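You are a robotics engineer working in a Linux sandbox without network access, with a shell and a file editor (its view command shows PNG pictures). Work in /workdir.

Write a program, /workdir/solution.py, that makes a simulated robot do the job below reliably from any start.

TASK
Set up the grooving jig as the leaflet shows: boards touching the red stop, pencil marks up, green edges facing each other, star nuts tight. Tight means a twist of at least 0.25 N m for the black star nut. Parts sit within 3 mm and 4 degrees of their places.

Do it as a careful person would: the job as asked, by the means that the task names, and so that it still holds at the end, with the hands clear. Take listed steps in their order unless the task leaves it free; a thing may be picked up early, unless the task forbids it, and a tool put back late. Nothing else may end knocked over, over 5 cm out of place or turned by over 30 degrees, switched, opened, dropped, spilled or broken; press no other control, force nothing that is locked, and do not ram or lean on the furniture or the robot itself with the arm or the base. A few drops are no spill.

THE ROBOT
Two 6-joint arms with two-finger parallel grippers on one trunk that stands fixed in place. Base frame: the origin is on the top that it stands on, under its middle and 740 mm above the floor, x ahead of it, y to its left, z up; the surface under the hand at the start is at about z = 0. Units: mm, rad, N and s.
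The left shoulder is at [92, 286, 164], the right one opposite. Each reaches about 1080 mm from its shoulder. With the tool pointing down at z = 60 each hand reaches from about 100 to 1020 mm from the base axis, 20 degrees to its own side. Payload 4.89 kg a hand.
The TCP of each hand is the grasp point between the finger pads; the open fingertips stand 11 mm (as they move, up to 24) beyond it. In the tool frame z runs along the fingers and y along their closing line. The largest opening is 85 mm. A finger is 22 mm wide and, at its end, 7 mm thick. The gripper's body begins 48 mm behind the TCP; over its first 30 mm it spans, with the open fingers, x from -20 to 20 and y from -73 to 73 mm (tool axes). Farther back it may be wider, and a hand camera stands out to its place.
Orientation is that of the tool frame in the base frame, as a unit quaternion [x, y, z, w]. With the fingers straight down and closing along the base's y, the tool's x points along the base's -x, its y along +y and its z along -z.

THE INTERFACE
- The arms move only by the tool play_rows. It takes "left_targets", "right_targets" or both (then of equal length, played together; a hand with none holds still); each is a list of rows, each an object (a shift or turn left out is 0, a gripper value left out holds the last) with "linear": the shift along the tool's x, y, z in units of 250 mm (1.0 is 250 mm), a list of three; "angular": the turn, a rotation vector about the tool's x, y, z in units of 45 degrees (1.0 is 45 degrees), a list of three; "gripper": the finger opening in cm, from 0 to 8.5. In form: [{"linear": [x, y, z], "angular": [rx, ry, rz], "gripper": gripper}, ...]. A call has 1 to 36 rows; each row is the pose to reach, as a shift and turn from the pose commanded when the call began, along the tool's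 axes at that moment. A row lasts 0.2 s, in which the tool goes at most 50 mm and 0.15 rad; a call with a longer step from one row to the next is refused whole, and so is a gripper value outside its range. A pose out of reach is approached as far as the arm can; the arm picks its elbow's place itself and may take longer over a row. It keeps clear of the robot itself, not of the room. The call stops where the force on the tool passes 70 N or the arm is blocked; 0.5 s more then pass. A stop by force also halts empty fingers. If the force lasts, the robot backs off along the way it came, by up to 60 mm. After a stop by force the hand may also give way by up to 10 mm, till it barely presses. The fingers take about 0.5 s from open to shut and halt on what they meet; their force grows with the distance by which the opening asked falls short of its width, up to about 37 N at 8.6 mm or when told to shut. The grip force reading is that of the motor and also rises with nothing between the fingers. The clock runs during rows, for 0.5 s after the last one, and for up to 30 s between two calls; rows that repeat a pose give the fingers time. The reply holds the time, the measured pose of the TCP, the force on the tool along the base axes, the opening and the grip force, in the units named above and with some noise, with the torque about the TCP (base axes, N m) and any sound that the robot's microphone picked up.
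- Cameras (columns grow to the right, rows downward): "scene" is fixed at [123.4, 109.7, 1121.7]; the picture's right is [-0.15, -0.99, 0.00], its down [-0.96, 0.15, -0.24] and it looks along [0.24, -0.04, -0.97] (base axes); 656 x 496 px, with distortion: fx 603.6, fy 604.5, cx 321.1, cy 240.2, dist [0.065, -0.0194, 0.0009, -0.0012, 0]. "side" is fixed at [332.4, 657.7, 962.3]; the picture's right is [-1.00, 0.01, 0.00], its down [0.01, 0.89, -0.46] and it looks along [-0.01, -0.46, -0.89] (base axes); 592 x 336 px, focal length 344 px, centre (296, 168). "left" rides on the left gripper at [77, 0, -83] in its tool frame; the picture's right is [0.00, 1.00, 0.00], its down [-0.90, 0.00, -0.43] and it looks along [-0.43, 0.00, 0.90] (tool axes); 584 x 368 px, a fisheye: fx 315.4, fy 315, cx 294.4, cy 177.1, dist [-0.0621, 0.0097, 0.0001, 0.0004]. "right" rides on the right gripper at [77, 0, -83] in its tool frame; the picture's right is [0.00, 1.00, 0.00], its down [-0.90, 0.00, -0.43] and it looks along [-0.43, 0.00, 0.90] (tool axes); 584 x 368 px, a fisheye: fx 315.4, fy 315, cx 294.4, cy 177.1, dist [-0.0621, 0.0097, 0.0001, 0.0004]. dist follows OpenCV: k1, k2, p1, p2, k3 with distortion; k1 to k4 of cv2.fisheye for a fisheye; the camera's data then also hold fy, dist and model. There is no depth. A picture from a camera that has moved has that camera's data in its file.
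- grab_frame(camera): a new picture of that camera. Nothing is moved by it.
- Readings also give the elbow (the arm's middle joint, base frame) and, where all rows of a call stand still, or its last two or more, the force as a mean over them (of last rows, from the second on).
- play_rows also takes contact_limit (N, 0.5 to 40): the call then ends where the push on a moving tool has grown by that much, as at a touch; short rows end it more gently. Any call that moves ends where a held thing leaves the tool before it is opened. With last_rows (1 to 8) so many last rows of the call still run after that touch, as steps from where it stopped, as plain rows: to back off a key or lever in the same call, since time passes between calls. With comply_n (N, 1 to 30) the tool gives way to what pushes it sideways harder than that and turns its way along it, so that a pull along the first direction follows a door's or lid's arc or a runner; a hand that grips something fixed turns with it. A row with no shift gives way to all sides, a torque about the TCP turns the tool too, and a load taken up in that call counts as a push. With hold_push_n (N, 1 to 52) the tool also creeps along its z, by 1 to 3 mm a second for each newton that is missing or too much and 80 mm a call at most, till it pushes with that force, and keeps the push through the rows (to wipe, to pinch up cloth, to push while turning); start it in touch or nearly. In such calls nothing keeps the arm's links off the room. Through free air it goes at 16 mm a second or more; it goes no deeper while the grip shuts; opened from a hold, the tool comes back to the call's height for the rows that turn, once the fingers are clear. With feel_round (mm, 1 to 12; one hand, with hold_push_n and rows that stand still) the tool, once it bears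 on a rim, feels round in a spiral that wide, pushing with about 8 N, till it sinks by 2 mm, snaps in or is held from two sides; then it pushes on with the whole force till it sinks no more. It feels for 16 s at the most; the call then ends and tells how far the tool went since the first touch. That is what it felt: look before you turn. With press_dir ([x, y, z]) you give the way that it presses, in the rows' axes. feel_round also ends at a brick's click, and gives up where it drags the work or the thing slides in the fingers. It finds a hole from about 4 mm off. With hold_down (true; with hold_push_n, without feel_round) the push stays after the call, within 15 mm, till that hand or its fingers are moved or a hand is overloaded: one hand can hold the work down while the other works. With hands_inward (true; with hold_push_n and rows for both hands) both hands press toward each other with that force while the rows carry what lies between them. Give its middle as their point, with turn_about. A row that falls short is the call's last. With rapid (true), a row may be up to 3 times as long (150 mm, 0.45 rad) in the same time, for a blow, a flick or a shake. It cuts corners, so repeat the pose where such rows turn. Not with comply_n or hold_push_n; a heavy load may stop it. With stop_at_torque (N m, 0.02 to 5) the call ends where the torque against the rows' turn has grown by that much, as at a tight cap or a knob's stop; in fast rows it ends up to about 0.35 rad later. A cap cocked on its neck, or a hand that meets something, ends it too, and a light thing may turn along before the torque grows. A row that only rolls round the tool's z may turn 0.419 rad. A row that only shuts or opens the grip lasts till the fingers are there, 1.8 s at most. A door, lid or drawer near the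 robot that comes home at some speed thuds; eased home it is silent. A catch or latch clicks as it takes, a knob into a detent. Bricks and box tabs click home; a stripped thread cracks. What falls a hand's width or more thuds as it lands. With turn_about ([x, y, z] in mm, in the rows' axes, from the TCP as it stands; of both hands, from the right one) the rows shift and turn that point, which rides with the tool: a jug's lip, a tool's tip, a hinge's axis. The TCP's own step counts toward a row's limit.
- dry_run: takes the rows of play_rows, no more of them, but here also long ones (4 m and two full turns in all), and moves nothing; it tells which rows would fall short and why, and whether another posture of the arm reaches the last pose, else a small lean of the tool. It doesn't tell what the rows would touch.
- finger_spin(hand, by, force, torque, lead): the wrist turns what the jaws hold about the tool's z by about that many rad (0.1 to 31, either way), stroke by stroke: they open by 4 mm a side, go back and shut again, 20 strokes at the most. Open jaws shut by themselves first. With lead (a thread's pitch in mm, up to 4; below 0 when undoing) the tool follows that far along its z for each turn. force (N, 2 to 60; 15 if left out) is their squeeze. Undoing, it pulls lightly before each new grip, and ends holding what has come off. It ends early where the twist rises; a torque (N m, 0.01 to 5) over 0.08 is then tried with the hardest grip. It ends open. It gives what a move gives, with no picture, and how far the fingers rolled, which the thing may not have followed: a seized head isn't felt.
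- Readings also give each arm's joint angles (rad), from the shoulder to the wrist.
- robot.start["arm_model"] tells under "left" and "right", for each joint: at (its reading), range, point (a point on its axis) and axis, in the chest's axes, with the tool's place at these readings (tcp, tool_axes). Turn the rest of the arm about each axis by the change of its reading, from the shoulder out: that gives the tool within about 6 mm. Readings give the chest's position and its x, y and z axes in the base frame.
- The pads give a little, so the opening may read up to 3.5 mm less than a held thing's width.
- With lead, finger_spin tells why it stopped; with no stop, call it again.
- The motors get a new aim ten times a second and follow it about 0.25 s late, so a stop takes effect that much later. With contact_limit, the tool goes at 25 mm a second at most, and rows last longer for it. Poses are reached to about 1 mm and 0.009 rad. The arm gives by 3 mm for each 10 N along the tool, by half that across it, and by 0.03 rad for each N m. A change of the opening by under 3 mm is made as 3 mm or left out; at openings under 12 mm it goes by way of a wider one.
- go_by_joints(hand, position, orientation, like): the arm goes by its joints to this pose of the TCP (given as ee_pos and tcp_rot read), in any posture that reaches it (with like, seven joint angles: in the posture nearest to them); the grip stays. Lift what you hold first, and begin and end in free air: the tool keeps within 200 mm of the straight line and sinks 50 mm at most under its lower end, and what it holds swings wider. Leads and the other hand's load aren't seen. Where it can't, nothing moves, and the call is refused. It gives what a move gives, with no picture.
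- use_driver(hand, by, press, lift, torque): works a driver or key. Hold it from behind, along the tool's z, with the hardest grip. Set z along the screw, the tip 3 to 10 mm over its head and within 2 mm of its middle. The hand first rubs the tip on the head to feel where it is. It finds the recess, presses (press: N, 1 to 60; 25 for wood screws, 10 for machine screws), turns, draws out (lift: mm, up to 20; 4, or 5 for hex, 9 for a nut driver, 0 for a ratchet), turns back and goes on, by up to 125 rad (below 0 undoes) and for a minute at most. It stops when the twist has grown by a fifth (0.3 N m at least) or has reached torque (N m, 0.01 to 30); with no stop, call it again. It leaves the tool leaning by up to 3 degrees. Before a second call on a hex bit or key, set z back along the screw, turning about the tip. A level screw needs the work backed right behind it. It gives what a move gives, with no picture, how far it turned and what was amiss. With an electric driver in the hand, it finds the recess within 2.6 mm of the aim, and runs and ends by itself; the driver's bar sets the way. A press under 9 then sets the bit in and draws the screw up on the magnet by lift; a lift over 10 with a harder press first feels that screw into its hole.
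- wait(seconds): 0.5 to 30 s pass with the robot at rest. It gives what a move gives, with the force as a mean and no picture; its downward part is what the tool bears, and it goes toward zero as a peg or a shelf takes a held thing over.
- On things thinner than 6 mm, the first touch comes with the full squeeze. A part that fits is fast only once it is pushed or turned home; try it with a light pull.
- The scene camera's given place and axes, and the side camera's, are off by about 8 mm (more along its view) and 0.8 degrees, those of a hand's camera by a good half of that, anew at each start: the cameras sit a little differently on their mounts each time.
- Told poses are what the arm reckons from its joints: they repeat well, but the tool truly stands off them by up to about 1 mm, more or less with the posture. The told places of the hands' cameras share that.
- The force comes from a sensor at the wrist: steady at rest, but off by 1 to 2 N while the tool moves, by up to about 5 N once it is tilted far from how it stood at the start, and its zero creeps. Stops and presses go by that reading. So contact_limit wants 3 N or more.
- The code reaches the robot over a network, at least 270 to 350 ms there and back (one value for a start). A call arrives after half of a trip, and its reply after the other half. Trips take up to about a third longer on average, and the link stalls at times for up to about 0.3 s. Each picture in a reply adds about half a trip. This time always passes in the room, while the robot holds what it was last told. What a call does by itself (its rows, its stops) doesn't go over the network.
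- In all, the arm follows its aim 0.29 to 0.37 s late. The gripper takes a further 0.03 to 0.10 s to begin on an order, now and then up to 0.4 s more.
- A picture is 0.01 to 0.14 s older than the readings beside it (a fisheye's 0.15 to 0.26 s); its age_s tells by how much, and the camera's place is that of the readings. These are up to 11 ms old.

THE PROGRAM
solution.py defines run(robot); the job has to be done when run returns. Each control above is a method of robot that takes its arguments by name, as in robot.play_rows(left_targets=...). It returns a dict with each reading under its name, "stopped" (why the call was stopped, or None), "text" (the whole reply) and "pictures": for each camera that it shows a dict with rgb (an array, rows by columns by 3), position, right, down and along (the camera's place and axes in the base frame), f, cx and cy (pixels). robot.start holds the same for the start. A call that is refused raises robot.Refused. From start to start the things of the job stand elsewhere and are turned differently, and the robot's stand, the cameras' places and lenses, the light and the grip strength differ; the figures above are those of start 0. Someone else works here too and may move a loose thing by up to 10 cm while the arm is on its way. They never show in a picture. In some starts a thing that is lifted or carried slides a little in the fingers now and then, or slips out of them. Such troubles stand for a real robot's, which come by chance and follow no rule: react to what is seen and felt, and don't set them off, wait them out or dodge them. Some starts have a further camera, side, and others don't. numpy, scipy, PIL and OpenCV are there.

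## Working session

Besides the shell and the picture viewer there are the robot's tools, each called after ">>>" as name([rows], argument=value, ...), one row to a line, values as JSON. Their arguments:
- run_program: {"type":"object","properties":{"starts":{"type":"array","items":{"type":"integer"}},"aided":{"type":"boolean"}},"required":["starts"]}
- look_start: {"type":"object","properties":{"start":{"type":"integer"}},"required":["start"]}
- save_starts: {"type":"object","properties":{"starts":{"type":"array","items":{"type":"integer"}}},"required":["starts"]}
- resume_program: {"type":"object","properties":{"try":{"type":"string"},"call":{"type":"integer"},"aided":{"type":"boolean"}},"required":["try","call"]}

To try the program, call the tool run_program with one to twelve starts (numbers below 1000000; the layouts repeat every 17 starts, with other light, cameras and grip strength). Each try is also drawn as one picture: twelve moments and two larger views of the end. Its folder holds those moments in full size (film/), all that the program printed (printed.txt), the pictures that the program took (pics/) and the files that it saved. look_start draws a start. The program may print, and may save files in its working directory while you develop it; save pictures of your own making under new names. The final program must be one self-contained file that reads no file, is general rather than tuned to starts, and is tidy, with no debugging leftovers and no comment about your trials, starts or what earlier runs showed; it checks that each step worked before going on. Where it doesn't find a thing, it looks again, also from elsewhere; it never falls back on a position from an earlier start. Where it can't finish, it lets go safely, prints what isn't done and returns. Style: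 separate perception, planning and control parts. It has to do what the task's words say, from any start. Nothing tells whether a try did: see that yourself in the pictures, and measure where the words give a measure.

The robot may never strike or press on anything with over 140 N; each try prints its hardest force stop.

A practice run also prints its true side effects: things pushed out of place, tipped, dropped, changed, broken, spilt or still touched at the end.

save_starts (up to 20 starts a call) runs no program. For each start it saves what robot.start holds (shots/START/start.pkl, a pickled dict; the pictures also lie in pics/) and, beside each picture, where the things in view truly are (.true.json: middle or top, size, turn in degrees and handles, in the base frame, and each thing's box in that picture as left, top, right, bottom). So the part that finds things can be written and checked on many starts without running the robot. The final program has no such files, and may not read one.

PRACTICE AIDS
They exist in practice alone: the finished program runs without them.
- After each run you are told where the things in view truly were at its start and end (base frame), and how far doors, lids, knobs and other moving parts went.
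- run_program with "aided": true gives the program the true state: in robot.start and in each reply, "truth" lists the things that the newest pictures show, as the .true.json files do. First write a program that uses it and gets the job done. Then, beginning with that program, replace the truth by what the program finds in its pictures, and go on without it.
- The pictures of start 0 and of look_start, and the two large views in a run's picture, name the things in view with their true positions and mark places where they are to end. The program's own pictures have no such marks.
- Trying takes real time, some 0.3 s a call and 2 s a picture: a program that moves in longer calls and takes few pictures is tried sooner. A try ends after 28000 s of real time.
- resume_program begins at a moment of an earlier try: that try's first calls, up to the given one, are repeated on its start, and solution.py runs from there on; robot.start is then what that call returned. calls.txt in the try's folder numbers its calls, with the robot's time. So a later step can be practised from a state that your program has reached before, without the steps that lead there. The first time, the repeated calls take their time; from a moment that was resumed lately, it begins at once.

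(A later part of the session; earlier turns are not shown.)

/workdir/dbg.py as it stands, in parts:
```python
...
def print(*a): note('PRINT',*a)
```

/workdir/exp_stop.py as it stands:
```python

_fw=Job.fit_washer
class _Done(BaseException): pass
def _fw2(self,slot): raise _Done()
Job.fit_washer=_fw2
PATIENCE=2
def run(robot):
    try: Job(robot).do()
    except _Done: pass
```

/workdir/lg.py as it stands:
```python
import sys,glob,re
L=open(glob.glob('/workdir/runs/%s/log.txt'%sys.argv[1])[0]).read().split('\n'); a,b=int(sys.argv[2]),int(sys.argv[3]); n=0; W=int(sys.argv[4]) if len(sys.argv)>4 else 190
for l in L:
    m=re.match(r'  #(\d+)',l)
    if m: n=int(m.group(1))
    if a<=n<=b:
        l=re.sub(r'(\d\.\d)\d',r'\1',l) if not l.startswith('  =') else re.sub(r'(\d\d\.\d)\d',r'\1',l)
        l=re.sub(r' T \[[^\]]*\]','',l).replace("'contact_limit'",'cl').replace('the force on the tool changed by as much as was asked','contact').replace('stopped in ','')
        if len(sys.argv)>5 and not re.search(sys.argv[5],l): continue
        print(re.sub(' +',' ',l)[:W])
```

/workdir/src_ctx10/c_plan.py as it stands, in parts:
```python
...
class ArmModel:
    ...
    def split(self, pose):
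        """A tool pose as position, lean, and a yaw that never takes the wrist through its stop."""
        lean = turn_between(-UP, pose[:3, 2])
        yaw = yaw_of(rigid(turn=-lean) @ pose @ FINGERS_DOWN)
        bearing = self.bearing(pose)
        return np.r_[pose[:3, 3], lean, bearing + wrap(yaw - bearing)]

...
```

View /workdir/v/a.png

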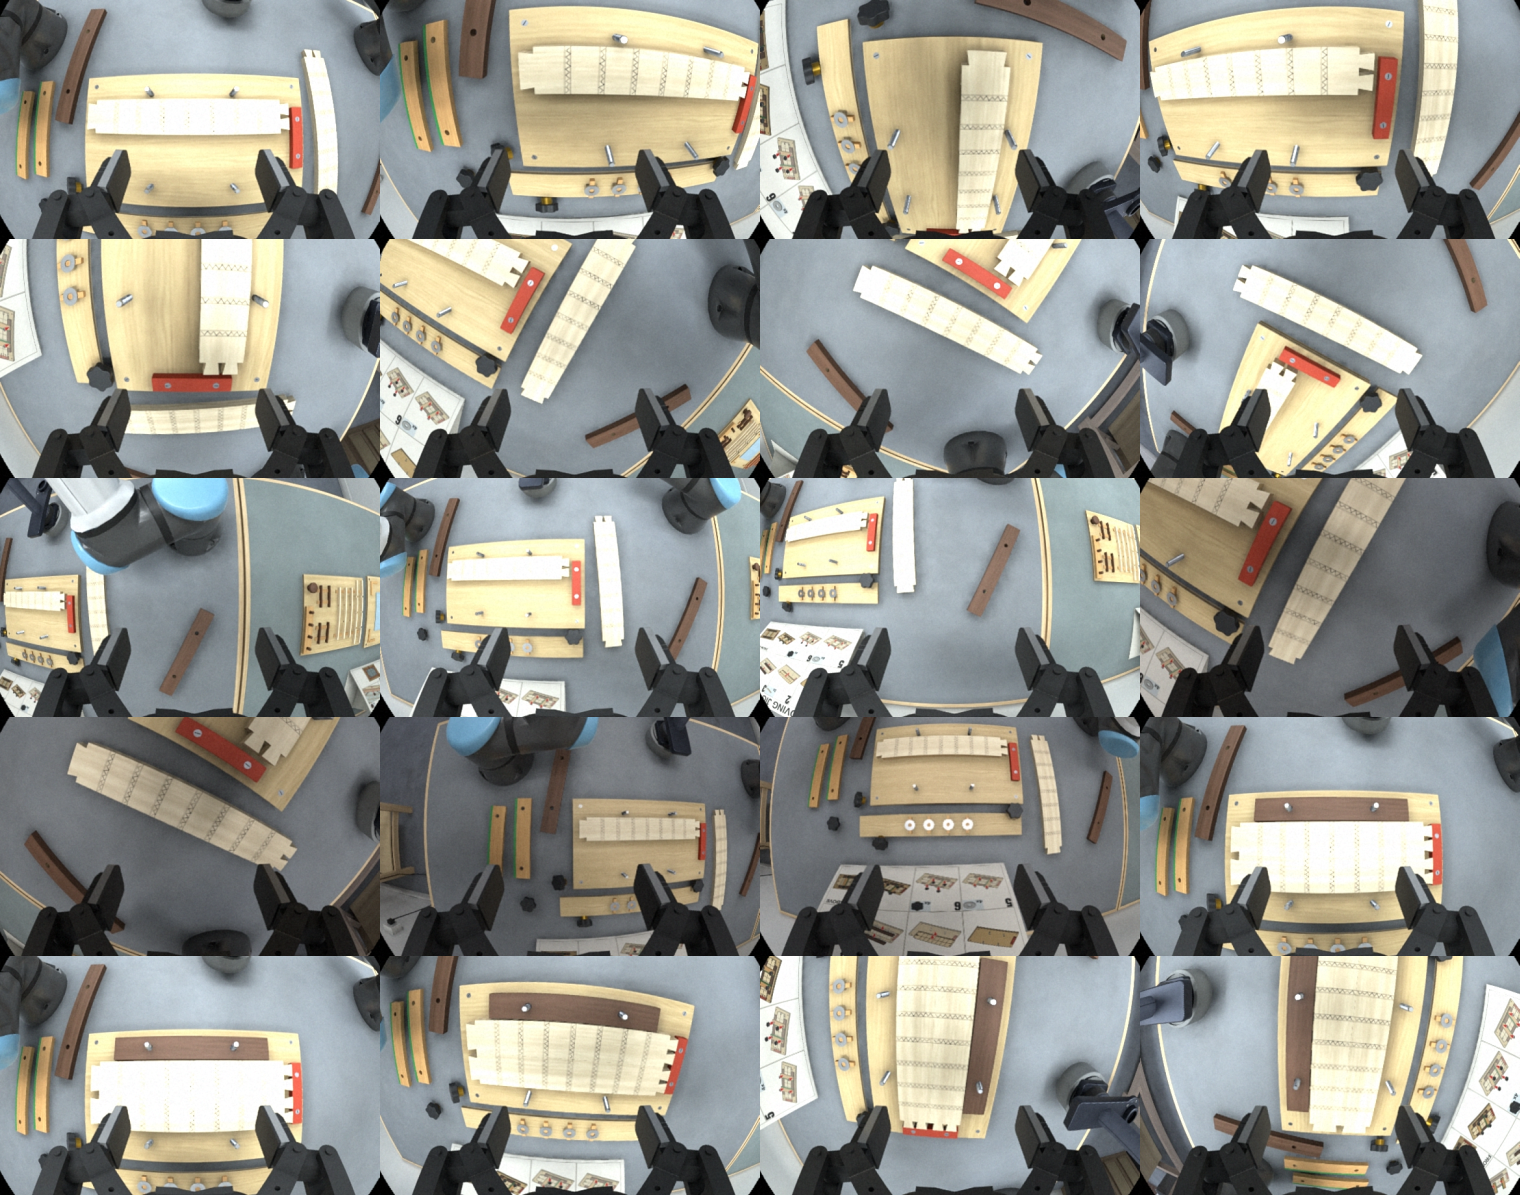

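```bash
cd /workdir && ./build.sh "dbg.py exp_stop.py" && sed -i 's/^PATIENCE=2/PATIENCE=6/' solution.py && sed -n 1,215p src/b_percep.py
```

```text
# ======================================================================================
# Perception
# ======================================================================================

class Lens:
    """A hand's fisheye camera; `correction` is the shift, turn and zoom by which it is off its told place."""

    def __init__(self, data):
        self.focal = np.array([data["f"], data["fy"]], float)
        self.centre = np.array([data["cx"], data["cy"]], float)
        self.terms = np.array(data["dist"], float)
        self.correction = np.zeros(7)
        self.calibrated = False
        self.table_tint = np.ones(3, np.float32)
        rows, columns = np.indices(data["rgb"].shape[:2])
        self.all_rays = self.rays(np.stack([columns, rows], -1)).astype(np.float32)

    def bend(self, angle):
        square = angle * angle
        k1, k2, k3, k4 = self.terms
        return angle * (1 + square * (k1 + square * (k2 + square * (k3 + square * k4)))) * (1 + self.correction[6])

    def pixels(self, points):
        radius = np.hypot(points[..., 0], points[..., 1]) + 1e-9
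        scale = self.bend(np.minimum(np.arctan2(radius, points[..., 2]), 1.6)) / radius
        return self.centre + self.focal * points[..., :2] * scale[..., None]

    def rays(self, pixels):
        plane = (np.asarray(pixels, float) - self.centre) / self.focal
        radius = length(plane) + 1e-9
        angles = np.linspace(0, 1.5, 600)
        angle = np.interp(radius, self.bend(angles), angles)
        return np.concatenate([plane * (np.sin(angle) / radius)[..., None], np.cos(angle)[..., None]], -1)


class Picture:
    """A hand camera's picture, its colours taken relative to the grey table."""

    def __init__(self, data, lens, tool, gap, arm_balls):
        self.lens, self.tool, self.gap, self.arm_balls = lens, tool, gap, arm_balls
        self.told = np.eye(4)
        self.told[:3] = np.array([data["right"], data["down"], data["along"], data["position"]], float).T
        self.told[:3, :3] = Rotation.from_matrix(self.told[:3, :3]).as_matrix()
        self.raw = np.asarray(data["rgb"], np.float32)
        self.masks = {}

    @property
    def pose(self):
        return self.told @ rigid(self.lens.correction[:3], self.lens.correction[3:6])

    @property
    def eye(self):
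        return self.pose[:3, 3]

    @cached_property
    def rgb(self):
        return cv2.GaussianBlur(self.raw, (0, 0), 0.6) / self.lens.table_tint

    def project(self, points):
        return self.lens.pixels(carry(inverse(self.pose), points))

    def covered_by(self, frame, blocks, margin):
        """1 at the pixels that these boxes, given in `frame`, cover."""
        camera = inverse(frame) @ self.pose
        pace = 1 / (self.lens.all_rays[::2, ::2] @ camera[:3, :3].T.astype(np.float32) + np.float32(1e-7))
        covered = np.zeros(pace.shape[:2], bool)
        for low, high in (np.asarray(blocks) - camera[:3, 3]).astype(np.float32):
            enter = [np.minimum(low[k] * pace[..., k], high[k] * pace[..., k]) for k in range(3)]
            leave = [np.maximum(low[k] * pace[..., k], high[k] * pace[..., k]) for k in range(3)]
            covered |= np.maximum(np.maximum.reduce(enter), 0) < np.minimum.reduce(leave)
        return cv2.dilate(cv2.resize(covered.astype(np.uint8), self.raw.shape[1::-1]), disc(margin))

    @property
    def clear(self):
        return self.clear_to(np.inf)

    def clear_to(self, depth):
        """1 where neither the robot nor the lens's rim hides the view as far as `depth`."""
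        margin = 3 if self.lens.calibrated else 18
        balls = self.arm_balls[length(self.arm_balls[:, :3] - self.eye) < np.hypot(depth, self.arm_balls[:, 3])]
        key = (margin, len(balls))
        if key not in self.masks:
            rays = self.lens.all_rays[::4, ::4] @ self.pose[:3, :3].T
            offsets, radii = balls[:, :3] - self.eye, balls[:, 3]
            arms = (rays @ unit(offsets).T > np.sqrt(np.maximum(1 - (radii / length(offsets)) ** 2, 0.3))).any(2)
            hidden = cv2.dilate(cv2.resize(arms.astype(np.uint8), self.raw.shape[1::-1]), disc(4))
            hidden |= self.covered_by(self.tool, hand_blocks(self.gap), margin) | (self.lens.all_rays[..., 2] < 0.5)
            self.masks[key] = np.pad(1 - hidden[2:-2, 2:-2], 2).astype(np.float32)
        return self.masks[key]

    def sees(self, points):
        return sample(self.clear, self.project(points)) > 0.99


def disc(radius):
    return cv2.getStructuringElement(cv2.MORPH_ELLIPSE, (2 * radius + 1, 2 * radius + 1))


def sample(image, pixels, outside=0.0):
    """The image's values at these pixels, of any shape."""
    flat = np.asarray(pixels, np.float32).reshape(-1, 2)
    count = len(flat)
    grid = np.pad(flat, ((0, -count % 1024 if count else 1024), (0, 0))).reshape(-1, 1024, 2)
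    values = cv2.remap(image, grid, None, cv2.INTER_LINEAR, borderValue=(outside,) * 4)
    return values.reshape((-1,) + image.shape[2:])[:count].reshape(np.shape(pixels)[:-1] + image.shape[2:])


# ---------------------------------------------------------------------------- colours

# 100 x the logarithms of red / green and of green / blue, with the table at zero.
HUES = {"grey": (0, 0), "plywood": (15, 30), "maple": (10, 18), "walnut": (30, 20), "beech": (26, 42),
        "green": (-52, 46), "red": (93, 30), "brass": (30, 105)}
HUE_SPREADS = {"grey": 7, "plywood": 7, "maple": 6, "walnut": 9, "beech": 8, "green": 25, "red": 25, "brass": 28}


def hue_of(rgb):
    logs = 100 * np.log(np.maximum(rgb, 0) + 2)
    return logs[..., :2] - logs[..., 1:]


def likeness(rgb, material):
    """From 0 to 1: how well these colours go with the material."""
    return np.exp(-0.5 * ((hue_of(rgb) - HUES[material]) ** 2).sum(-1) / HUE_SPREADS[material] ** 2)


def learn_table_tint(pictures):
    """Finds the colour of the table, the commonest near-grey one, for the lens of these pictures."""
    grid = np.mgrid[100:560:6, -600:600:6, 0:1].reshape(3, -1).T
    hues = np.concatenate([hue_of(sample(cv2.blur(picture.raw, (5, 5)), picture.project(grid[picture.sees(grid)])))
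                           for picture in pictures])
    counts, reds, blues = np.histogram2d(*hues.T, bins=40, range=((-20, 20), (-20, 20)))
    red, blue = np.unravel_index(ndimage.gaussian_filter(counts, 1.5).argmax(), counts.shape)
    red, blue = np.median(hues[length(hues - (reds[red], blues[blue])) < 5], 0)
    pictures[0].lens.table_tint = np.exp(np.array([red, 0, -blue]) / 100).astype(np.float32)


# ---------------------------------------------------------------------------- edges

@dataclass
class Edges:
    """Points on a thing's edges, in its own frame, with the material on their inner side."""
    points: np.ndarray
    along: np.ndarray
    outward: np.ndarray
    material: str
    side_height: float = 0.0    # of the side face under the edge of a top face

    def only(self, chosen):
        side_height = np.resize(self.side_height, chosen.shape)[chosen]
        return Edges(self.points[chosen], self.along[chosen], self.outward[chosen], self.material, side_height)


def outline_edges(corners, height, material, side_height, spacing=5.0):
    """The edges of a level face whose corners run anticlockwise."""
    corners = np.c_[np.asarray(corners, float), np.full(len(corners), height)]
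    points, along = [], []
    for start, end in zip(corners, np.roll(corners, -1, 0)):
        span = length(end - start)
        places = np.linspace(2, span - 2, max(int(span / spacing), 2))
        points.append(start + places[:, None] * (end - start) / span)
        along.append(np.tile((end - start) / span, (len(places), 1)))
    along = np.concatenate(along)
    return Edges(np.concatenate(points), along, np.cross(along, UP), material, side_height)


def circle_edges(centres, radius, material, hole=False, count=16):
    radial = np.tile(heading(np.arange(count) * 2 * np.pi / count), (len(centres), 1))
    points = np.repeat(np.asarray(centres, float), count, 0) + radius * radial
    return Edges(points, np.cross(UP, radial), -radial if hole else radial, material)


def rectangle(low_x, high_x, half_width):
    return [(low_x, -half_width), (high_x, -half_width), (high_x, half_width), (low_x, half_width)]


@dataclass
class Sighting:
    """Edge points that were found in a picture."""
    picture: Picture
    points: np.ndarray
    pixels: np.ndarray
    normals: np.ndarray
    weights: np.ndarray
    sought: int

    def misses(self, pose):
        return ((self.picture.project(carry(pose, self.points)) - self.pixels) * self.normals).sum(1)


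def seek_edges(picture, pose, edges, reach, hidden=None):
    """Looks across each edge, `reach` pixels either way, for the step that the material ends at.

    A side face shows as a shade; one that is turned upward is as bright as the top, so its lower edge is sought."""
    rotation = pose[:3, :3]
    outward = edges.outward @ rotation.T
    shows_side = ((unit(picture.eye - carry(pose, edges.points)) * outward).sum(1) > 0.1) & (edges.side_height > 0)
    shaded = shows_side & (outward[:, 2] < 0.17)
    own_points = edges.points - np.outer((shows_side & ~shaded) * edges.side_height, UP)
    points = carry(pose, own_points)
    pixels = picture.project(points)
    along = unit(picture.project(points + 0.5 * edges.along @ rotation.T) - pixels)
    normals = along[:, ::-1] * (1, -1)
    normals *= np.sign(((picture.project(points + 0.5 * outward) - pixels) * normals).sum(1))[:, None]
    clear = picture.clear if hidden is None else picture.clear * (1 - hidden)
    seen = (sample(clear, pixels) > 0.99) & (sample(clear, pixels + 2 * normals) > 0.99)
    own_points, pixels, along, normals, shaded = (each[seen] for each in (own_points, pixels, along, normals, shaded))

    steps = np.arange(-round(2 * reach) - 5, round(2 * reach) + 6) / 2
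    line = pixels[:, None] + steps[:, None] * normals[:, None]
    profile = sum(sample(picture.rgb, line + side * along[:, None]) for side in (-1, 0, 1)) / 3
    slope, inner, outer = profile[:, 6:-4] - profile[:, 4:-6], profile[:, :-10], profile[:, 10:]
    steps, line = steps[5:-5], line[:, 5:-5]
    strength = edge_strength(slope, edges.material)
```

>>> run_program(starts=[161], aided=true)

```text
start 161: the program ran to its end; ended at 819 s after 377 calls; force stops 0; side effects: none; picture: runs/034_start161/film.png
truly, at the start (base frame, mm): penciled maple board middle [272.0, 179.0, 8.0], turned 4.0 degrees; walnut fence strip middle [374.0, 404.0, 8.0], turned -26.0 degrees; green-edged guide rail middle [266.0, -370.0, 6.0], turned 88.0 degrees; penciled maple board middle [311.0, 261.0, 8.0], turned 1.0 degrees; walnut fence strip middle [134.0, -286.0, 8.0], turned 170.0 degrees; green-edged guide rail middle [281.0, -439.0, 6.0], turned 85.0 degrees; wide washer middle [434.0, -17.0, 18.0], turned -90.0 degrees; wide washer middle [434.0, -61.0, 18.0], turned -90.0 degrees; wide washer middle [435.0, -105.0, 18.0], turned -90.0 degrees; wide washer middle [435.0, -149.0, 18.0], turned -90.0 degrees; black star nut middle [404.0, 94.0, 21.0], turned 30.0 degrees; black star nut middle [369.0, -280.0, 15.0], turned -15.0 degrees; black star nut middle [474.0, -223.0, 15.0], turned 126.0 degrees; black star nut middle [427.0, -361.0, 13.0], turned -41.0 degrees; grooving jig leaflet middle [627.0, -136.0, 133.0], turned -89.0 degrees; hardware board middle [434.0, -83.0, 9.0], turned -90.0 degrees
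truly, at the end (base frame, mm): penciled maple board middle [306.0, -70.0, 26.0], turned -90.0 degrees; walnut fence strip middle [208.0, -70.0, 26.0], turned -90.0 degrees; green-edged guide rail middle [280.0, -8.0, 40.0], turned 90.0 degrees; penciled maple board middle [254.0, -70.0, 26.0], turned -90.0 degrees; walnut fence strip middle [351.0, -70.0, 26.0], turned -90.0 degrees; green-edged guide rail middle [280.0, -132.0, 40.0], turned -90.0 degrees; wide washer middle [434.0, -17.0, 18.0], turned -90.0 degrees; wide washer middle [434.0, -61.0, 18.0], turned -90.0 degrees; wide washer middle [435.0, -105.0, 18.0], turned -90.0 degrees; wide washer middle [435.0, -149.0, 18.0], turned -90.0 degrees; black star nut middle [404.0, 94.0, 21.0], turned 30.0 degrees; black star nut middle [369.0, -280.0, 15.0], turned -15.0 degrees; black star nut middle [474.0, -223.0, 15.0], turned 126.0 degrees; black star nut middle [427.0, -361.0, 13.0], turned -41.0 degrees; hardware board middle [434.0, -83.0, 9.0], turned -90.0 degrees; grooving jig leaflet middle [627.0, -136.0, 133.0], turned -89.0 degrees
```

```bash
cd /workdir && ./build.sh && python3 rs.py 034 && sed -n 215,569p src/b_percep.py && cat dd.py
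```

```text
== 034_start161 8 ['#376', 't818.7']
   #61 PRINT board 1: the board is not where it was
   #256 PRINT guide rail 1: stopped in row 6 (right hand): the held thing left the tool; the commanded pose is now the measured one
   #333 PRINT guide rail 2: stopped in row 5 (right hand): the held thing left the tool; the commanded pose is now the measured one
    strength = edge_strength(slope, edges.material)
    strength[shaded] = np.maximum(-slope[shaded].mean(2), 0)
    peak = np.zeros_like(strength, bool)
    peak[:, 1:-1] = (strength[:, 1:-1] >= strength[:, :-2]) & (strength[:, 1:-1] > strength[:, 2:])
    contrast = strength / (np.maximum(inner, outer).mean(2) + 20)
    score = peak * np.minimum(contrast / 0.12, 1 + contrast) * likeness(inner, edges.material) * sample(clear, line)
    best = (score * np.exp(-0.5 * (steps / reach) ** 2)).argmax(1).clip(1, len(steps) - 2)
    rows = np.arange(len(best))
    before, top, after = (strength[rows, best + k] for k in (-1, 0, 1))
    offsets = steps[best] + 0.25 * np.clip((after - before) / (2 * top - before - after + 1e-6), -1, 1)
    found = score[rows, best] > 0.12
    return Sighting(picture, own_points[found], (pixels + offsets[:, None] * normals)[found], normals[found],
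                    np.minimum(score[rows, best], 1)[found], int(seen.sum()))


def edge_strength(slope, material):
    if material == "grey":
        return np.maximum(slope[..., 0] - slope[..., 2], 0)
    return length(slope + 1.5 * (slope - slope.mean(-1, keepdims=True))) / np.sqrt(3)


def solve_robustly(sightings, place, start, spreads, scale):
    """Gauss-Newton on the edges' misses; `place` turns the unknowns into a pose, `spreads` hold them near `start`."""
    weights = np.concatenate([sighting.weights for sighting in sightings])

    def misses(values):
        pose = place(values)
        return np.concatenate([sighting.misses(pose) for sighting in sightings])

    values, centre = (np.array(v, float) for v in start)
    nudges = np.diag(spreads) * 1e-3
    here = misses(values)
    slopes = np.stack([(misses(values + nudge) - here) * 1e3 for nudge in nudges], 1)
    step = np.zeros(len(values))
    for width in (3, 2, 1.4, 1, 1, 1):
        trust = weights / (1 + ((here + slopes @ step) / (width * scale)) ** 2) ** 2 / max(scale, 0.7) ** 2
        step = np.linalg.solve((slopes.T * trust) @ slopes + np.eye(len(values)),
                               (centre - values) / spreads - (slopes.T * trust) @ here)
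    values += step * spreads
    return values, misses(values)


# ---------------------------------------------------------------------------- the jig

def stud_edges(eye, foot):
    """The outlines of the studs as seen from `eye`, above the height `foot` to which they are covered."""
    radius, top = STUD_RADIUS - 0.2, STUD_HEIGHT - 1.3
    points, along, outward = [], [], []
    for stud in STUDS:
        away = unit((stud - eye) * (1, 1, 0))
        side = np.cross(UP, away)
        if length((stud - eye)[:2]) / (eye[2] - top) * (top - foot) > 4:
            for sign, height in itertools.product((-1, 1), np.arange(foot + 2, top - 1, 4)):
                points.append(stud + sign * radius * side + height * UP)
                along.append(UP)
                outward.append(sign * side)
        for angle in np.linspace(-1.3, 1.3, 7):
            radial = np.cos(angle) * away + np.sin(angle) * side
            for direction, height in ((radial, top), (-radial, 0.0))[:1 if foot else 2]:
                points.append(stud + radius * direction + height * UP)
                along.append(np.cross(UP, direction))
                outward.append(direction)
    return Edges(np.array(points), np.array(along), np.array(outward), "grey")


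JIG_EDGES = [outline_edges(rectangle(*JIG_ENDS, JIG_HALF[1]), 0, "plywood", JIG_TOP),
             outline_edges(rectangle(STOP_FACE, STOP_BACK, STOP_HALF - 0.2), STOP_HEIGHT, "red", STOP_HEIGHT),
             circle_edges(SCREWS, 3.6, "grey")]


def calibrate(pictures, jig):
    """Fits the lens's correction and the jig's pose to pictures of the bare jig, the first of them from high up.

    Returns the jig's pose and the share of its edges that lie where they then should."""
    lens = pictures[0].lens

    def place(values):
        lens.correction = values[4:]
        return level(*values[:4])

    centre = np.r_[jig[:2, 3], JIG_TOP, yaw_of(jig), np.zeros(7)]
    spreads = np.array([15, 15, 0.15, 0.05, 5, 5, 9, 0.008, 0.008, 0.008, 0.003])
    values, count = centre, len(pictures)
    for used, reach in ((1, 25), (1, 10), (2, 25), (count, 16), (count, 8), (count, 4), (count, 2.5), (count, 2.5)):
        jig, lens.calibrated = place(values), reach < 5
        sightings = []
        for picture in pictures[:used]:
            model = JIG_EDGES + [stud_edges(carry(inverse(jig), picture.eye), 0)] if reach <= 8 else JIG_EDGES[:2]
            sightings += [seek_edges(picture, jig, edges, reach) for edges in model]
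        values, misses = solve_robustly(sightings, place, (values, centre), spreads, max(reach / 4, 0.5))
    return place(values), (abs(misses) < 1).sum() / max(sum(sighting.sought for sighting in sightings), 1)


# ---------------------------------------------------------------------------- searching the table

class Mosaic:
    """Pictures laid on one level of the table, for finding shapes by their material."""

    def __init__(self, pictures, height, centre=(330, 0), half=(430, 800), cell=3.0):
        self.pictures, self.cell = pictures, cell
        xs, ys = (np.arange(middle - span, middle + span, cell) for middle, span in zip(centre, half))
        self.points = np.stack(np.meshgrid(xs, ys, [height], indexing="ij"), -1)[:, :, 0]

    def blend(self, measure):
        """The mean of `measure` over the pictures, the steepest views counting most."""
        total, weights = np.zeros((2, *self.points.shape[:2]), np.float32)
        for picture in self.pictures:
            steepness = unit(picture.eye - self.points)[..., 2]
            for patch in ndimage.find_objects((steepness > 0.5).astype(np.uint8)):
                pixels = picture.project(self.points[patch])
                weight = sample(picture.clear, pixels) * (steepness[patch] > 0.5) * steepness[patch] ** 6
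                total[patch] += measure(sample(picture.rgb, pixels), weight > 0) * weight
                weights[patch] += weight
        return total / (weights + 1e-6)

    def evidence(self, material):
        """+1 where the material shows, -1 where another does, 0 where nothing is seen."""
        measure = {"paper": paper_likeness}.get(material, lambda rgb, seen: np.minimum(2 * likeness(rgb, material), 1))
        return self.blend(lambda rgb, seen: 2 * measure(rgb, seen) - 1).astype(np.float32)

    def match(self, patches, yaws):
        """The best score and yaw at each cell, for a shape made of (material, test on x and y, weight) patches."""
        reach = np.arange(-80, 81) * self.cell
        offsets = np.stack(np.meshgrid(reach, reach, [0], indexing="ij"), -1)[:, :, 0]
        evidence = {material: self.evidence(material) for material in {patch[0] for patch in patches}}
        best, best_yaw = np.full(self.points.shape[:2], -np.inf), np.zeros(self.points.shape[:2])
        for yaw in yaws:
            local = carry(level(yaw=-yaw), offsets)
            kernels = dict.fromkeys(evidence, 0)
            for material, test, weight in patches:
                inside = test(local[..., 0], local[..., 1])
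                kernels[material] = kernels[material] + weight * inside / inside.sum()
            score = sum(cv2.filter2D(evidence[material], -1, kernel.astype(np.float32), borderType=cv2.BORDER_CONSTANT)
                        for material, kernel in kernels.items())
            best_yaw[score > best] = yaw
            best = np.maximum(best, score)
        return best, best_yaw

    def peaks(self, scores, least, apart, count):
        """The cells with the highest scores, best first."""
        scores, cells = scores.copy(), []
        while len(cells) < count and scores.max() > least:
            cells.append(np.unravel_index(scores.argmax(), scores.shape))
            scores[apart(cells[-1])] = -np.inf
        return cells

    def find(self, patches, half, period, least, count, step=np.radians(4), around=0.0):
        """The poses at which a shape of about this half length and width lies."""
        scores, yaws = self.match(patches, around + np.arange(-period / 2, period / 2, step))

        def pose(cell):
            return level(*self.points[cell], yaws[cell])

        def apart(cell):
            return (abs(carry(inverse(pose(cell)), self.points)[..., :2]) < np.multiply(half, 1.7)).all(-1)

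        return [pose(cell) for cell in self.peaks(scores, least, apart, count)]


def box_test(half_length, half_width, middle=(0, 0)):
    return lambda x, y: (abs(x - middle[0]) <= half_length) & (abs(y - middle[1]) <= half_width)


def slab_patches(material, half_length, half_width):
    """A rectangle of the material with none of it along its sides or beyond its ends."""
    return [(material, box_test(half_length, half_width), 0.6),
            (material, lambda x, y: (abs(x) <= half_length) & (abs(abs(y) - half_width - 8) <= 4), -0.25),
            (material, lambda x, y: (abs(y) <= half_width) & (abs(abs(x) - half_length - 8) <= 6), -0.15)]


def table_brightness(rgb, seen):
    """How bright the grey table is in these colours, or would be, judged by the wood."""
    brightness = rgb.mean(-1)
    values = np.r_[brightness[seen & (likeness(rgb, "grey") > 0.5)],
                   brightness[seen & (likeness(rgb, "plywood") > 0.5)] / 1.31]
    return np.percentile(values, 60) if len(values) else 128.0


def paper_likeness(rgb, seen):
    pale = length(hue_of(rgb) - (2, 5)) < 9
    return pale * np.clip((rgb.mean(-1) / table_brightness(rgb, seen) - 1.05) / 0.15, 0, 1)


def find_jig(pictures):
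    middle = np.mean(JIG_ENDS)
    stop = ("red", box_test((STOP_BACK - STOP_FACE) / 2, STOP_HALF, ((STOP_FACE + STOP_BACK) / 2 - middle, 0)), 0.4)
    patches = slab_patches("plywood", *JIG_HALF) + [stop]
    found = Mosaic(pictures, JIG_TOP, cell=4).find(patches, JIG_HALF, 2 * np.pi, 0.75, 1)
    return found[0] @ level(x=-middle) if found else None


def find_leaflet(pictures, jig):
    """The middle of the leaflet's lower edge; its x points away from the robot."""
    half = LEAFLET_WIDTH / 2
    patches = [("paper", box_test(8, half, (10, 0)), 0.4), ("paper", box_test(8, half, (-10, 0)), -0.4),
               ("paper", lambda x, y: (abs(x - 10) <= 8) & (abs(abs(y) - half - 14) <= 10), -0.2)]
    mosaic = Mosaic(pictures, 0.0, jig[:2, 3] + (260, 0), (150, 520))
    found = mosaic.find(patches, (50, half), np.radians(24), 0.3, 1, np.radians(1))
    return found[0] if found else None


# ---------------------------------------------------------------------------- flat parts

def flat_edges(kind, flush):
    """The edges that run along the part, and those that tell how far along it lies; no side shows of a `flush` part."""
    half, side = kind.length / 2, kind.width / 2
    corners = rectangle(-half, half, side)
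    if kind is BOARD:
        corners = [(-half, -21), (-144.2, -19), (-144.2, -side), (144.2, -side), (144.2, -19), (half, -21)]
        corners += [(x, -y) for x, y in corners[::-1]]
    if kind is RAIL:
        corners[:2] = [(x, y + GREEN_BAND) for x, y in corners[:2]]
    outline = outline_edges(corners, 0, kind.material, 0 if flush else kind.thickness, 4)
    if kind is RAIL:
        outline.side_height = outline.side_height * (outline.outward[:, 1] > -0.5)
    lengthwise = abs(outline.along[:, 0]) > 0.7
    model = [outline.only(lengthwise), outline.only(~lengthwise)]
    if kind.hole_offset:
        centres = [(-kind.hole_offset, 0, 0), (kind.hole_offset, 0, 0)]
        model.append(circle_edges(centres, HOLE_RADIUS, kind.material, hole=True, count=24))
    return model


def fit_flat(kind, pictures, guess, spreads, reaches, covers=(), flush=False):
    """Moves `guess` till the part's edges lie on those in the pictures, where the parts in `covers` don't hide them.

    `spreads` tell how far it may shift along and turn about its own axes.
    Returns the pose and the share of its edges that were found there."""
    def place(values):
        return guess @ rigid(values[:3], values[3:])

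    model, values = flat_edges(kind, flush), np.zeros(6)
    hidden = [cover_of(picture, covers) for picture in pictures]
    for reach in reaches:
        groups = [[seek_edges(picture, place(values), edges, reach, cover) for picture, cover in zip(pictures, hidden)]
                  for edges in model]
        start = (values, np.zeros(6))
        values, _ = solve_robustly(sum(groups, []), place, start, np.array(spreads), max(reach / 4, 0.5))
    pose = place(values)
    counts = np.array([np.sum([((abs(one.misses(pose)) < 1.2).sum(), one.sought) for one in group], 0)
                       for group in groups])
    weights = np.minimum(counts[:, 1], 8) * (2, 1, 1)[:len(counts)]
    shares = counts[:, 0] / np.maximum(counts[:, 1], 1)
    lengthwise = max(shares[1:]) if counts[1, 1] >= 8 else 1.0
    return pose, min(weights @ shares / max(weights.sum(), 16), 0.2 + 1.5 * lengthwise)


def mark_contrast(kind, pictures, pose):
    """Above zero if the part lies the way round that `pose` says, below if the other way; zero if it doesn't show."""
    material, spots = kind.mark
    sides = []
    for turn in (0, np.pi):
        points = carry(pose @ level(yaw=turn), spots)
        total = weights = 0.0
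        for picture in pictures:
            pixels, sight = picture.project(points), picture.eye - points
            weight = sample(picture.clear, pixels) * unit(sight)[:, 2] ** 4 / length(sight) ** 2
            colours = sample(picture.rgb, pixels)
            shows = likeness(colours, material)
            if material == kind.material:
                beside = np.maximum(*(sample(picture.rgb, picture.project(points + side * pose[:3, 1])).mean(-1)
                                      for side in (-10, 10)))
                shows = np.clip((colours.mean(-1) / (beside + 1) - 0.6) / 0.3, 0, 1)
            total, weights = total + (weight * shows).sum(), weights + weight.sum()
        sides.append(total / weights if weights > 0 else 0.5)
    return sides[0] - sides[1]


def pencil_marks_show(picture, board):
    """Whether darker bands cross the top of the board at their even spacing."""
    along = np.arange(-4 * PENCIL_SPACING, 4 * PENCIL_SPACING)
    pixels = picture.project(carry(board, np.stack(np.meshgrid(along, np.arange(-18, 19, 3), [0]), -1)[:, :, 0]))
    colours = sample(picture.rgb, pixels)
    wood = (likeness(colours, "maple") > 0.05).mean(0) > 0.9
    brightness = np.log(colours.mean((0, 2)) + 1)
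    dips = (ndimage.median_filter(brightness, 21) - brightness).reshape(8, -1)
    folded = (dips * wood.reshape(8, -1)).sum(0) / np.maximum(wood.reshape(8, -1).sum(0), 1)
    return ndimage.uniform_filter1d(folded, 5, mode="wrap").max() > 0.02


def right_way_round(kind, pictures, pose):
    return pose @ level(yaw=np.pi) if kind.mark and mark_contrast(kind, pictures, pose) < 0 else pose


def fit_lying(kind, pictures, guess):
    """Fits a flat part that lies on the table or, failing that, on top of something."""
    def fit_freely(start, reaches):
        pose, share = fit_flat(kind, pictures, start, (15, 15, 10, 0.15, 0.1, 0.08), reaches)
        return pose, share - 0.05

    flat = level(*guess[:2, 3], kind.thickness, yaw_of(guess))
    fits = [fit_flat(kind, pictures, flat, (10, 10, 1e-3, 1e-5, 1e-5, 0.06), (10, 5, 2.5, 2.5))]
    if fits[0][1] < 0.7:
        starts = [guess] + [shifted(flat, rise * UP) @ rigid(turn=(0, slope / kind.length, 0)) for rise, slope in
                            ((18, 0), (34, 0), (50, 0), (14, 28), (14, -28), (28, 56), (28, -56), (42, 36), (42, -36))]
        fits += [fit_freely(start, (24, 12, 6, 3, 2.5)) for start in starts]
        best = max(fits[1:], key=lambda fit: fit[1])[0] @ rigid(kind.middle)
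        fits += [fit_freely(best @ rigid(turn=(roll, 0, 0)) @ rigid(-kind.middle), (12, 6, 3, 2.5))
                 for roll in (-0.7, -0.35, 0.35, 0.7)]
    return max(fits, key=lambda fit: fit[1])


def find_flat(kind, pictures, count, height, **region):
    """Up to `count` parts of this kind with their tops near `height`: (pose, how well it shows) pairs."""
    half = (kind.length / 2, kind.width / 2 - (GREEN_BAND / 2 if kind is RAIL else 0))
    found = []
    for pose in Mosaic(pictures, height, **region).find(slab_patches(kind.material, *half), half, np.pi, 0.35, count):
        views = [picture for picture in pictures if picture.sees(carry(pose, [(x, 0, 0) for x in (-60, 0, 60)])).any()]
        if kind is RAIL:
            ways = [pose @ level(yaw=turn) @ level(y=-GREEN_BAND / 2) for turn in (0, np.pi)]
            fits = [fit_lying(kind, views, way) for way in ways]
            fits = [fit for fit in fits if mark_contrast(kind, views, fit[0]) > 0.2]
        else:
            fits = [fit_lying(kind, views, pose)] if views else []
        if fits:
            best, share = max(fits, key=lambda fit: fit[1])
            found.append((right_way_round(kind, views, best), share))
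    return found


def fit_held_flat(kind, picture, guess):
    """Fits a flat part between the fingers, where it may have slid or swung."""
    def fit(start):
        return fit_flat(kind, [picture], start, (6, 1.5, 2.5, 0.01, 0.06, 0.012), (12, 6, 3, 2.5))

    best = fit(guess)
    if best[1] < 0.7:
        pads = picture.tool @ rigid((0, 0, tip_reach(kind.width) - 5))
        for swing, slide in itertools.product(np.radians(np.arange(-35, 36, 7)), (0, -14, 14, -30, 30)):
            pose, share = fit(pads @ rigid(turn=(0, swing, 0)) @ inverse(pads) @ guess @ level(x=slide))
            best = max(best, (pose, share - 0.05), key=lambda fit: fit[1])
    return best


def cover_of(picture, parts, margin=3):
    """True at the pixels that these parts hide."""
    masks = [picture.covered_by(part.pose, [part.kind.block], margin) for part in parts]
    return np.any(masks, 0) if masks else np.zeros(picture.raw.shape[:2], bool)


def fit_jig(picture, guess, parts):
    """The jig's pose in one picture, with these parts in or over it."""
    stack = [part.pose[2, 3] - guess[2, 3] for part in parts if part.placed and part.kind.hole_offset]
    foot = max(stack, default=0)
    hidden = cover_of(picture, parts)
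    over_studs = cover_of(picture, [part for part in parts if not part.placed or part.kind is NUT])
    pose, values = guess, np.zeros(6)
    for reach in (5, 2.5, 2.5):
        sightings = [seek_edges(picture, pose, edges, reach, hidden) for edges in JIG_EDGES]
        studs = stud_edges(carry(inverse(pose), picture.eye), foot)
        sightings.append(seek_edges(picture, pose, studs, reach, over_studs))
        values, _ = solve_robustly(sightings, lambda v: guess @ rigid(v[:3], v[3:]), (values, np.zeros(6)),
                                   np.array((1, 1, 0.5, 0.001, 0.001, 0.004)), max(reach / 4, 0.5))
        pose = guess @ rigid(values[:3], values[3:])
    return pose
import pickle,numpy as np,cv2,solution as S,glob
from mont import mont
np.set_printoptions(precision=2,suppress=True,linewidth=200)
L_=S.CAMERA_LEAN; CM=np.array([[0,-np.cos(L_),-np.sin(L_),76.8],[1,0,0,0],[0,-np.sin(L_),np.cos(L_),-83.6],[0,0,0,1]])
def records(d):
    d=d if '/' in d else glob.glob('/workdir/runs/'+d)[0]
    with open(d+'/dump.pkl','rb') as f:
        while 1:
            try: yield pickle.load(f)
            except Exception: return
def read(d):
    P,L,T,extra=[],{},[],None
    for r in records(d):
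        if not isinstance(r[0],str): return r
        if r[0]=='pic': P.append(r[1]); L[r[1]['side']]=r[2]
        if r[0]=='truth': T.append(r[1:])
        if r[0]=='extra': extra=r[1]
    return P,L,T,extra
class Lazy:
    def __init__(s,f,n): s.f,s.n,s.c=f,n,{}
    def __len__(s): return s.n
    def __getitem__(s,k):
        if isinstance(k,slice): return [s[i] for i in range(s.n)[k]]
        k=range(s.n)[k]
        if k not in s.c: s.c[k]=s.f(k)
        return s.c[k]
def raw(p): return p['raw'] if p['raw'].ndim==3 else cv2.imdecode(p['raw'],1)
def load(d):
    d=d if '/' in d else glob.glob('/workdir/runs/'+d)[0]
    P,L,T,extra=read(d); lens={}
    for k,l in L.items():
        q=S.Lens(dict(f=l['focal'][0],fy=l['focal'][1],cx=l['centre'][0],cy=l['centre'][1],dist=l['terms'],rgb=raw(P[0])))
        q.correction=l['correction']; q.table_tint=l['tint']; q.calibrated=True; lens[k]=q
    def mk(n):
        p=P[n]; t=p['told']; q=S.Picture(dict(right=t[:3,0],down=t[:3,1],along=t[:3,2],position=t[:3,3],rgb=raw(p)),lens[p['side']],p['tool'],p['gap'],p['balls']); q.n=n; q.side=p['side']; return q
    return Lazy(mk,len(P)),T,extra
def bgr(p): return np.ascontiguousarray(p.raw[:,:,::-1].astype(np.uint8))
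def crop(p,pt,r=60,s=3,pts=None,g=1.0):
    c=p.project(np.array(pt,float)); M=np.array([[s,0,(r-c[0])*s],[0,s,(r-c[1])*s]])
    im=cv2.warpAffine((255*(bgr(p)/255.)**g).astype(np.uint8),M,(2*r*s,2*r*s),flags=cv2.INTER_CUBIC)
    if pts is not None:
        for u in p.project(pts): cv2.circle(im,tuple(np.round(M@np.r_[u,1]).astype(int).tolist()),1,(0,0,255),-1)
    return im
```

```bash
cd /workdir && cat > t_clip.py <<'EOF'
import glob,os,cv2,numpy as np
seen={}
for d in sorted(glob.glob('runs/0[12]*_start*')+glob.glob('runs/03*_start*')):
    s=int(d.split('start')[1])
    for side in('left','right'):
        fs=sorted(glob.glob(d+'/pics/*_%s.png'%side))[1:12]
        if len(fs)<6: continue
        r=[];g=[];b=[];m=[]
        for f in fs:
            im=cv2.imread(f); r.append((im[...,2]>=251).mean()); g.append((im[...,1]>=251).mean()); b.append((im.min(2)>=248).mean()); m.append(np.percentile(im[...,1],60))
        seen[s,side]=(max(r),max(g),max(b),np.median(m))
v=sorted(seen.items(),key=lambda kv:-kv[1][0])
print(len(v))
for k,x in v[:14]: print(k,np.round(x,3))
print(np.percentile([x[3] for _,x in v],[0,2,10,50,90,98,100]))
EOF
python3 t_clip.py; python3 lg.py 034_start161 20 100 190 "fit_lying board|STOCK|measure_placed|INSPECT|calibrate|find_flat board|find_round|find_jig|find_leaf" | head -30; cat t_reg.py
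```

```text
162
(161, 'left') [2.66e-01 2.29e-01 4.70e-02 1.81e+02]
(145, 'right') [2.29e-01 1.08e-01 9.00e-03 1.60e+02]
(95, 'right') [1.97e-01 1.40e-02 1.00e-03 1.61e+02]
(132, 'right') [1.45e-01 8.50e-02 1.90e-02 1.74e+02]
(132, 'left') [1.28e-01 1.00e-03 0.00e+00 1.50e+02]
(149, 'right') [1.25e-01 1.60e-02 0.00e+00 1.59e+02]
(110, 'right') [1.24e-01 1.90e-02 2.00e-03 1.58e+02]
(136, 'right') [1.06e-01 3.60e-02 0.00e+00 1.39e+02]
(122, 'left') [9.80e-02 3.00e-03 1.00e-03 1.53e+02]
(134, 'right') [7.50e-02 1.00e-02 0.00e+00 1.51e+02]
(145, 'left') [6.10e-02 1.50e-02 1.00e-03 1.54e+02]
(68, 'left') [5.60e-02 1.20e-02 0.00e+00 1.61e+02]
(137, 'right') [5.00e-02 1.80e-02 0.00e+00 1.48e+02]
(90, 'left') [4.90e-02 1.70e-02 0.00e+00 1.47e+02]
[ 90.    97.44 113.1  126.75 149.8  160.78 181.  ]
 = calibrate (pic4, pic5, pic6, pic7, pic8, pic9), <279.8 -69.1 18.0 y88.0 t0.00> -> (<280.1 -70.1 18.2 y89.8 t0.00>, 0.88) 0.4s
 = calibrate (pic10, pic11, pic12, pic13, pic14, pic15), <279.8 -69.1 18.0 y88.0 t0.00> -> (<280.2 -70.1 17.9 y89.9 t0.00>, 0.88) 0.4s
 = fit_lying board, (pic1, pic2, pic3, pic4, pic5, pic10, pic11), <312.0 260.8 16.0 y-2.00 t0.00> -> (<311.1 260.5 16.0 y0.87 t0.00>, 0.83) 0.1s
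 = find_flat board, (pic0, pic1, pic2, pic3, pic4, pic5, pic6, pic7, pic8, pic9), 4, 16 -> ((<311.1 260.5 16.0 y-179.1 t0.00>, 0.83)) 0.7s
 = find_flat board, (pic0, pic1, pic2, pic3, pic4, pic5, pic6, pic7, pic8, pic9), 4, 36 -> () 0.6s
 = find_flat board, (pic0, pic1, pic2, pic3, pic4, pic5, pic6, pic7, pic8, pic9), 4, 56 -> () 0.6s
 = find_round star nut, (pic0, pic1, pic2, pic3, pic4, pic5, pic6, pic7, pic8, pic9), 10, 18 -> ((<426.7 -361.4 22.0 y138.8 t1.28>, 1.03), (<482.4 -222.9 23.6 y82.3 t47.6>, 1.13), (<402.5 93
 = find_round washer, (pic0, pic1, pic2, pic3, pic4, pic5, pic6, pic7, pic8, pic9), 10, 19 -> ((<434.8 -104.8 19.2 y11.1 t2.09>, 0.97), (<434.7 -148.8 19.3 y89.2 t1.62>, 0.97), (<434.4 -17.0
STOCK board(311 261 16 y-179 t0) strip(134 -285 16 y-11 t0) strip(375 404 16 y-26 t0) rail(265 -370 12 y-3 t0) rail(281 -439 12 y-5 t0) board(434 -83 9 y-90 t0) r nut(482 -223 24 y82 t48) r 
 = fit_lying board, (pic16, pic17), <311.1 260.5 16.0 y-179.1 t0.00> -> (<310.8 260.7 16.0 y-179.2 t0.00>, 0.98) 0.1s
 = measure_placed board, pic23, <244.2 -78.0 34.5 y89.8 t0.01>, () -> None 0.4s
INSPECT board<-8.0 35.5 16.0 y0.0 t0.0> unseen 1
 = fit_lying board, (pic24, pic25, pic26, pic27, pic28, pic29, pic30, pic31, pic32), <246.0 -72.1 16.0 y-90.0 t0.00> -> (<244.8 -77.1 33.7 y-90.4 t0.29>, 0.78) 3.0s
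 = find_flat board, (pic24, pic25, pic26, pic27, pic28, pic29, pic30, pic31, pic32), 4, 16 -> ((<244.8 -77.1 33.7 y89.5 t0.29>, 0.78)) 3.6s
 = fit_lying board, (pic24, pic25, pic26, pic27, pic28, pic29, pic30, pic31, pic32), <246.0 -78.1 36.0 y-90.0 t0.00> -> (<244.8 -77.1 33.7 y-90.4 t0.32>, 0.77) 3.0s
 = find_flat board, (pic24, pic25, pic26, pic27, pic28, pic29, pic30, pic31, pic32), 4, 36 -> ((<244.8 -77.1 33.7 y89.5 t0.32>, 0.77)) 3.5s
 = fit_lying board, (pic24, pic25, pic26, pic27, pic28, pic29, pic30, pic31, pic32), <246.0 -84.1 56.0 y-90.0 t0.00> -> (<244.8 -77.1 33.7 y-90.4 t0.32>, 0.77) 2.9s
 = find_flat board, (pic24, pic25, pic26, pic27, pic28, pic29, pic30, pic31, pic32), 4, 56 -> ((<244.8 -77.1 33.7 y89.5 t0.32>, 0.77)) 3.4s
 = find_round star nut, (pic24, pic25, pic26, pic27, pic28, pic29, pic30, pic31, pic32), 10, 18 -> ((<426.4 -361.3 23.3 y-40.6 t2.48>, 1.07), (<481.9 -223.1 24.4 y-52.7 t47.3>, 1.13), (<368.
 = find_round washer, (pic24, pic25, pic26, pic27, pic28, pic29, pic30, pic31, pic32), 10, 19 -> ((<434.5 -17.1 19.1 y20.6 t3.21>, 0.97), (<434.7 -148.6 16.8 y-121.2 t1.35>, 0.76), (<434.5 -
STOCK board(245 -77 34 y90 t0) strip(374 404 16 y-26 t0) strip(134 -286 16 y-11 t0) rail(281 -439 12 y-5 t0) rail(265 -370 12 y-2 t0) board(434 -83 9 y-90 t0) r nut(368 -290 22 y-76 t48) r n
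 = fit_lying board, (pic33, pic34), <244.8 -77.1 33.7 y89.5 t0.29> -> (<245.3 -76.7 33.0 y89.6 t0.43>, 0.95) 0.8s
 = measure_placed board, pic35, <245.0 -76.8 34.0 y89.7 t0.02>, () -> <244.6 -77.0 33.8 y89.8 t0.14> 0.0s
INSPECT board<-6.8 35.2 15.7 y-0.1 t0.1> unseen 0
 = fit_lying board, (pic36, pic37), <245.0 -92.1 16.0 y-90.0 t0.00> -> (<245.2 -77.1 33.1 y-90.3 t0.14>, 0.94) 0.8s
 = find_flat board, (pic36, pic37), 4, 16 -> ((<245.2 -77.1 33.1 y89.6 t0.14>, 0.94)) 1.0s
 = fit_lying board, (pic36, pic37), <245.0 -92.1 36.0 y-90.0 t0.00> -> (<245.3 -77.1 33.1 y-90.3 t0.12>, 0.94) 0.8s
 = find_flat board, (pic36, pic37), 4, 36 -> ((<245.3 -77.1 33.1 y89.6 t0.12>, 0.94)) 0.9s
 = fit_lying board, (pic36, pic37), <245.0 -86.1 56.0 y-90.0 t0.00> -> (<245.3 -77.1 33.1 y-90.3 t0.13>, 0.94) 0.7s
 = find_flat board, (pic36, pic37), 4, 56 -> ((<245.3 -77.1 33.1 y89.6 t0.13>, 0.94)) 0.9s
# replays logged fit_held_flat / measure_placed-free calls and compares shares
import glob,re,sys,numpy as np,dd
from solution import *
num=r'(-?\d+\.\d+)'
P=re.compile('<%s %s %s y%s t%s>'%((num,)*5)); K={'board':BOARD,'fence strip':STRIP,'guide rail':RAIL}
for f in sorted(glob.glob('runs/%s/log.txt'%sys.argv[1])):
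    pics,T,ex=dd.load(f[:-8]); o=[]
    for l in open(f):
        m=re.match(r'  = (fit_held_flat|fit_lying) (board|fence strip|guide rail), \(?(pic\d+(?:, pic\d+)?)\)?, <',l)
        if not m: continue
        g,w=[np.array(list(map(float,x))) for x in P.findall(l)[:2]]; s0=float(re.search(r'>, (\S+)\)',l.split('->')[1]).group(1))
        ps=[pics[int(n)] for n in re.findall(r'\d+',m.group(3))]; G=level(*g[:3],np.radians(g[3]))
        if g[4]>1.5: continue
        p,s=fit_held_flat(K[m.group(2)],ps[0],G) if 'held' in m.group(1) else fit_lying(K[m.group(2)],ps,G)
        if abs(s-s0)>.05 or length(p[:3,3]-w[:3])>.7: o.append('%s %s %.2f>%.2f d%.1f t%.0f>%.0f'%(m.group(1)[4:8],m.group(3),s0,s,length(p[:3,3]-w[:3]),w[4],np.degrees(tilt_of(p))))
    print(f[5:-8],o,flush=True)
```

```bash
cd /workdir && grep -n "likeness\|hue_of\|\.rgb\|\.raw" src/b_q_round.py; sed -n '/^# -* .*measur/,$p' src/b_q_round.py | head -90; grep -n "^def \|^class \|^# --" src/b_q_round.py
```

```text
16:def hardware_likeness(rgb, clear):
18:    hue = hue_of(rgb)
35:        rgb, clear = sample(picture.rgb, pixels), sample(picture.clear_to(self.depth + 10), pixels)
36:        self.edges, self.materials = edge_field(rgb, clear), hardware_likeness(rgb, clear)
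195:        return rim + 0.4 * cv2.filter2D(hardware_likeness(rgb, seen)[..., material], -1, face / face.sum())
3:# ---------------------------------------------------------------------------- nuts and washers
5:def edge_field(rgb, clear):
16:def hardware_likeness(rgb, clear):
25:class Window:
56:class Drum:
92:def eyes_in(window, poses):
96:def nut_score(window, poses, blur):
109:def washer_score(window, poses, blur):
119:def jitter(chance, poses, shift, turn, pivot):
131:def climb(kind, pictures, seeds, doubt):
153:def fit_round(kind, pictures, near):
165:def refit_round(kind, pictures, guess, axes, spreads):
183:def ring_scores(mosaic, inner, outer, material):
200:def find_round(kind, pictures, count, height, **region):
214:# ---------------------------------------------------------------------------- any part
220:def shows(kind, score, lenience=0.0):
224:def find_parts(kind, pictures, count, height, **region):
231:def measure_lying(kind, pictures, guess):
242:def measure_again(kind, picture, guess):
251:def measure_held(kind, picture, guess):
260:def measure_placed(kind, picture, guess, covers):
273:def measure_on_stud(kind, pictures, place):
```

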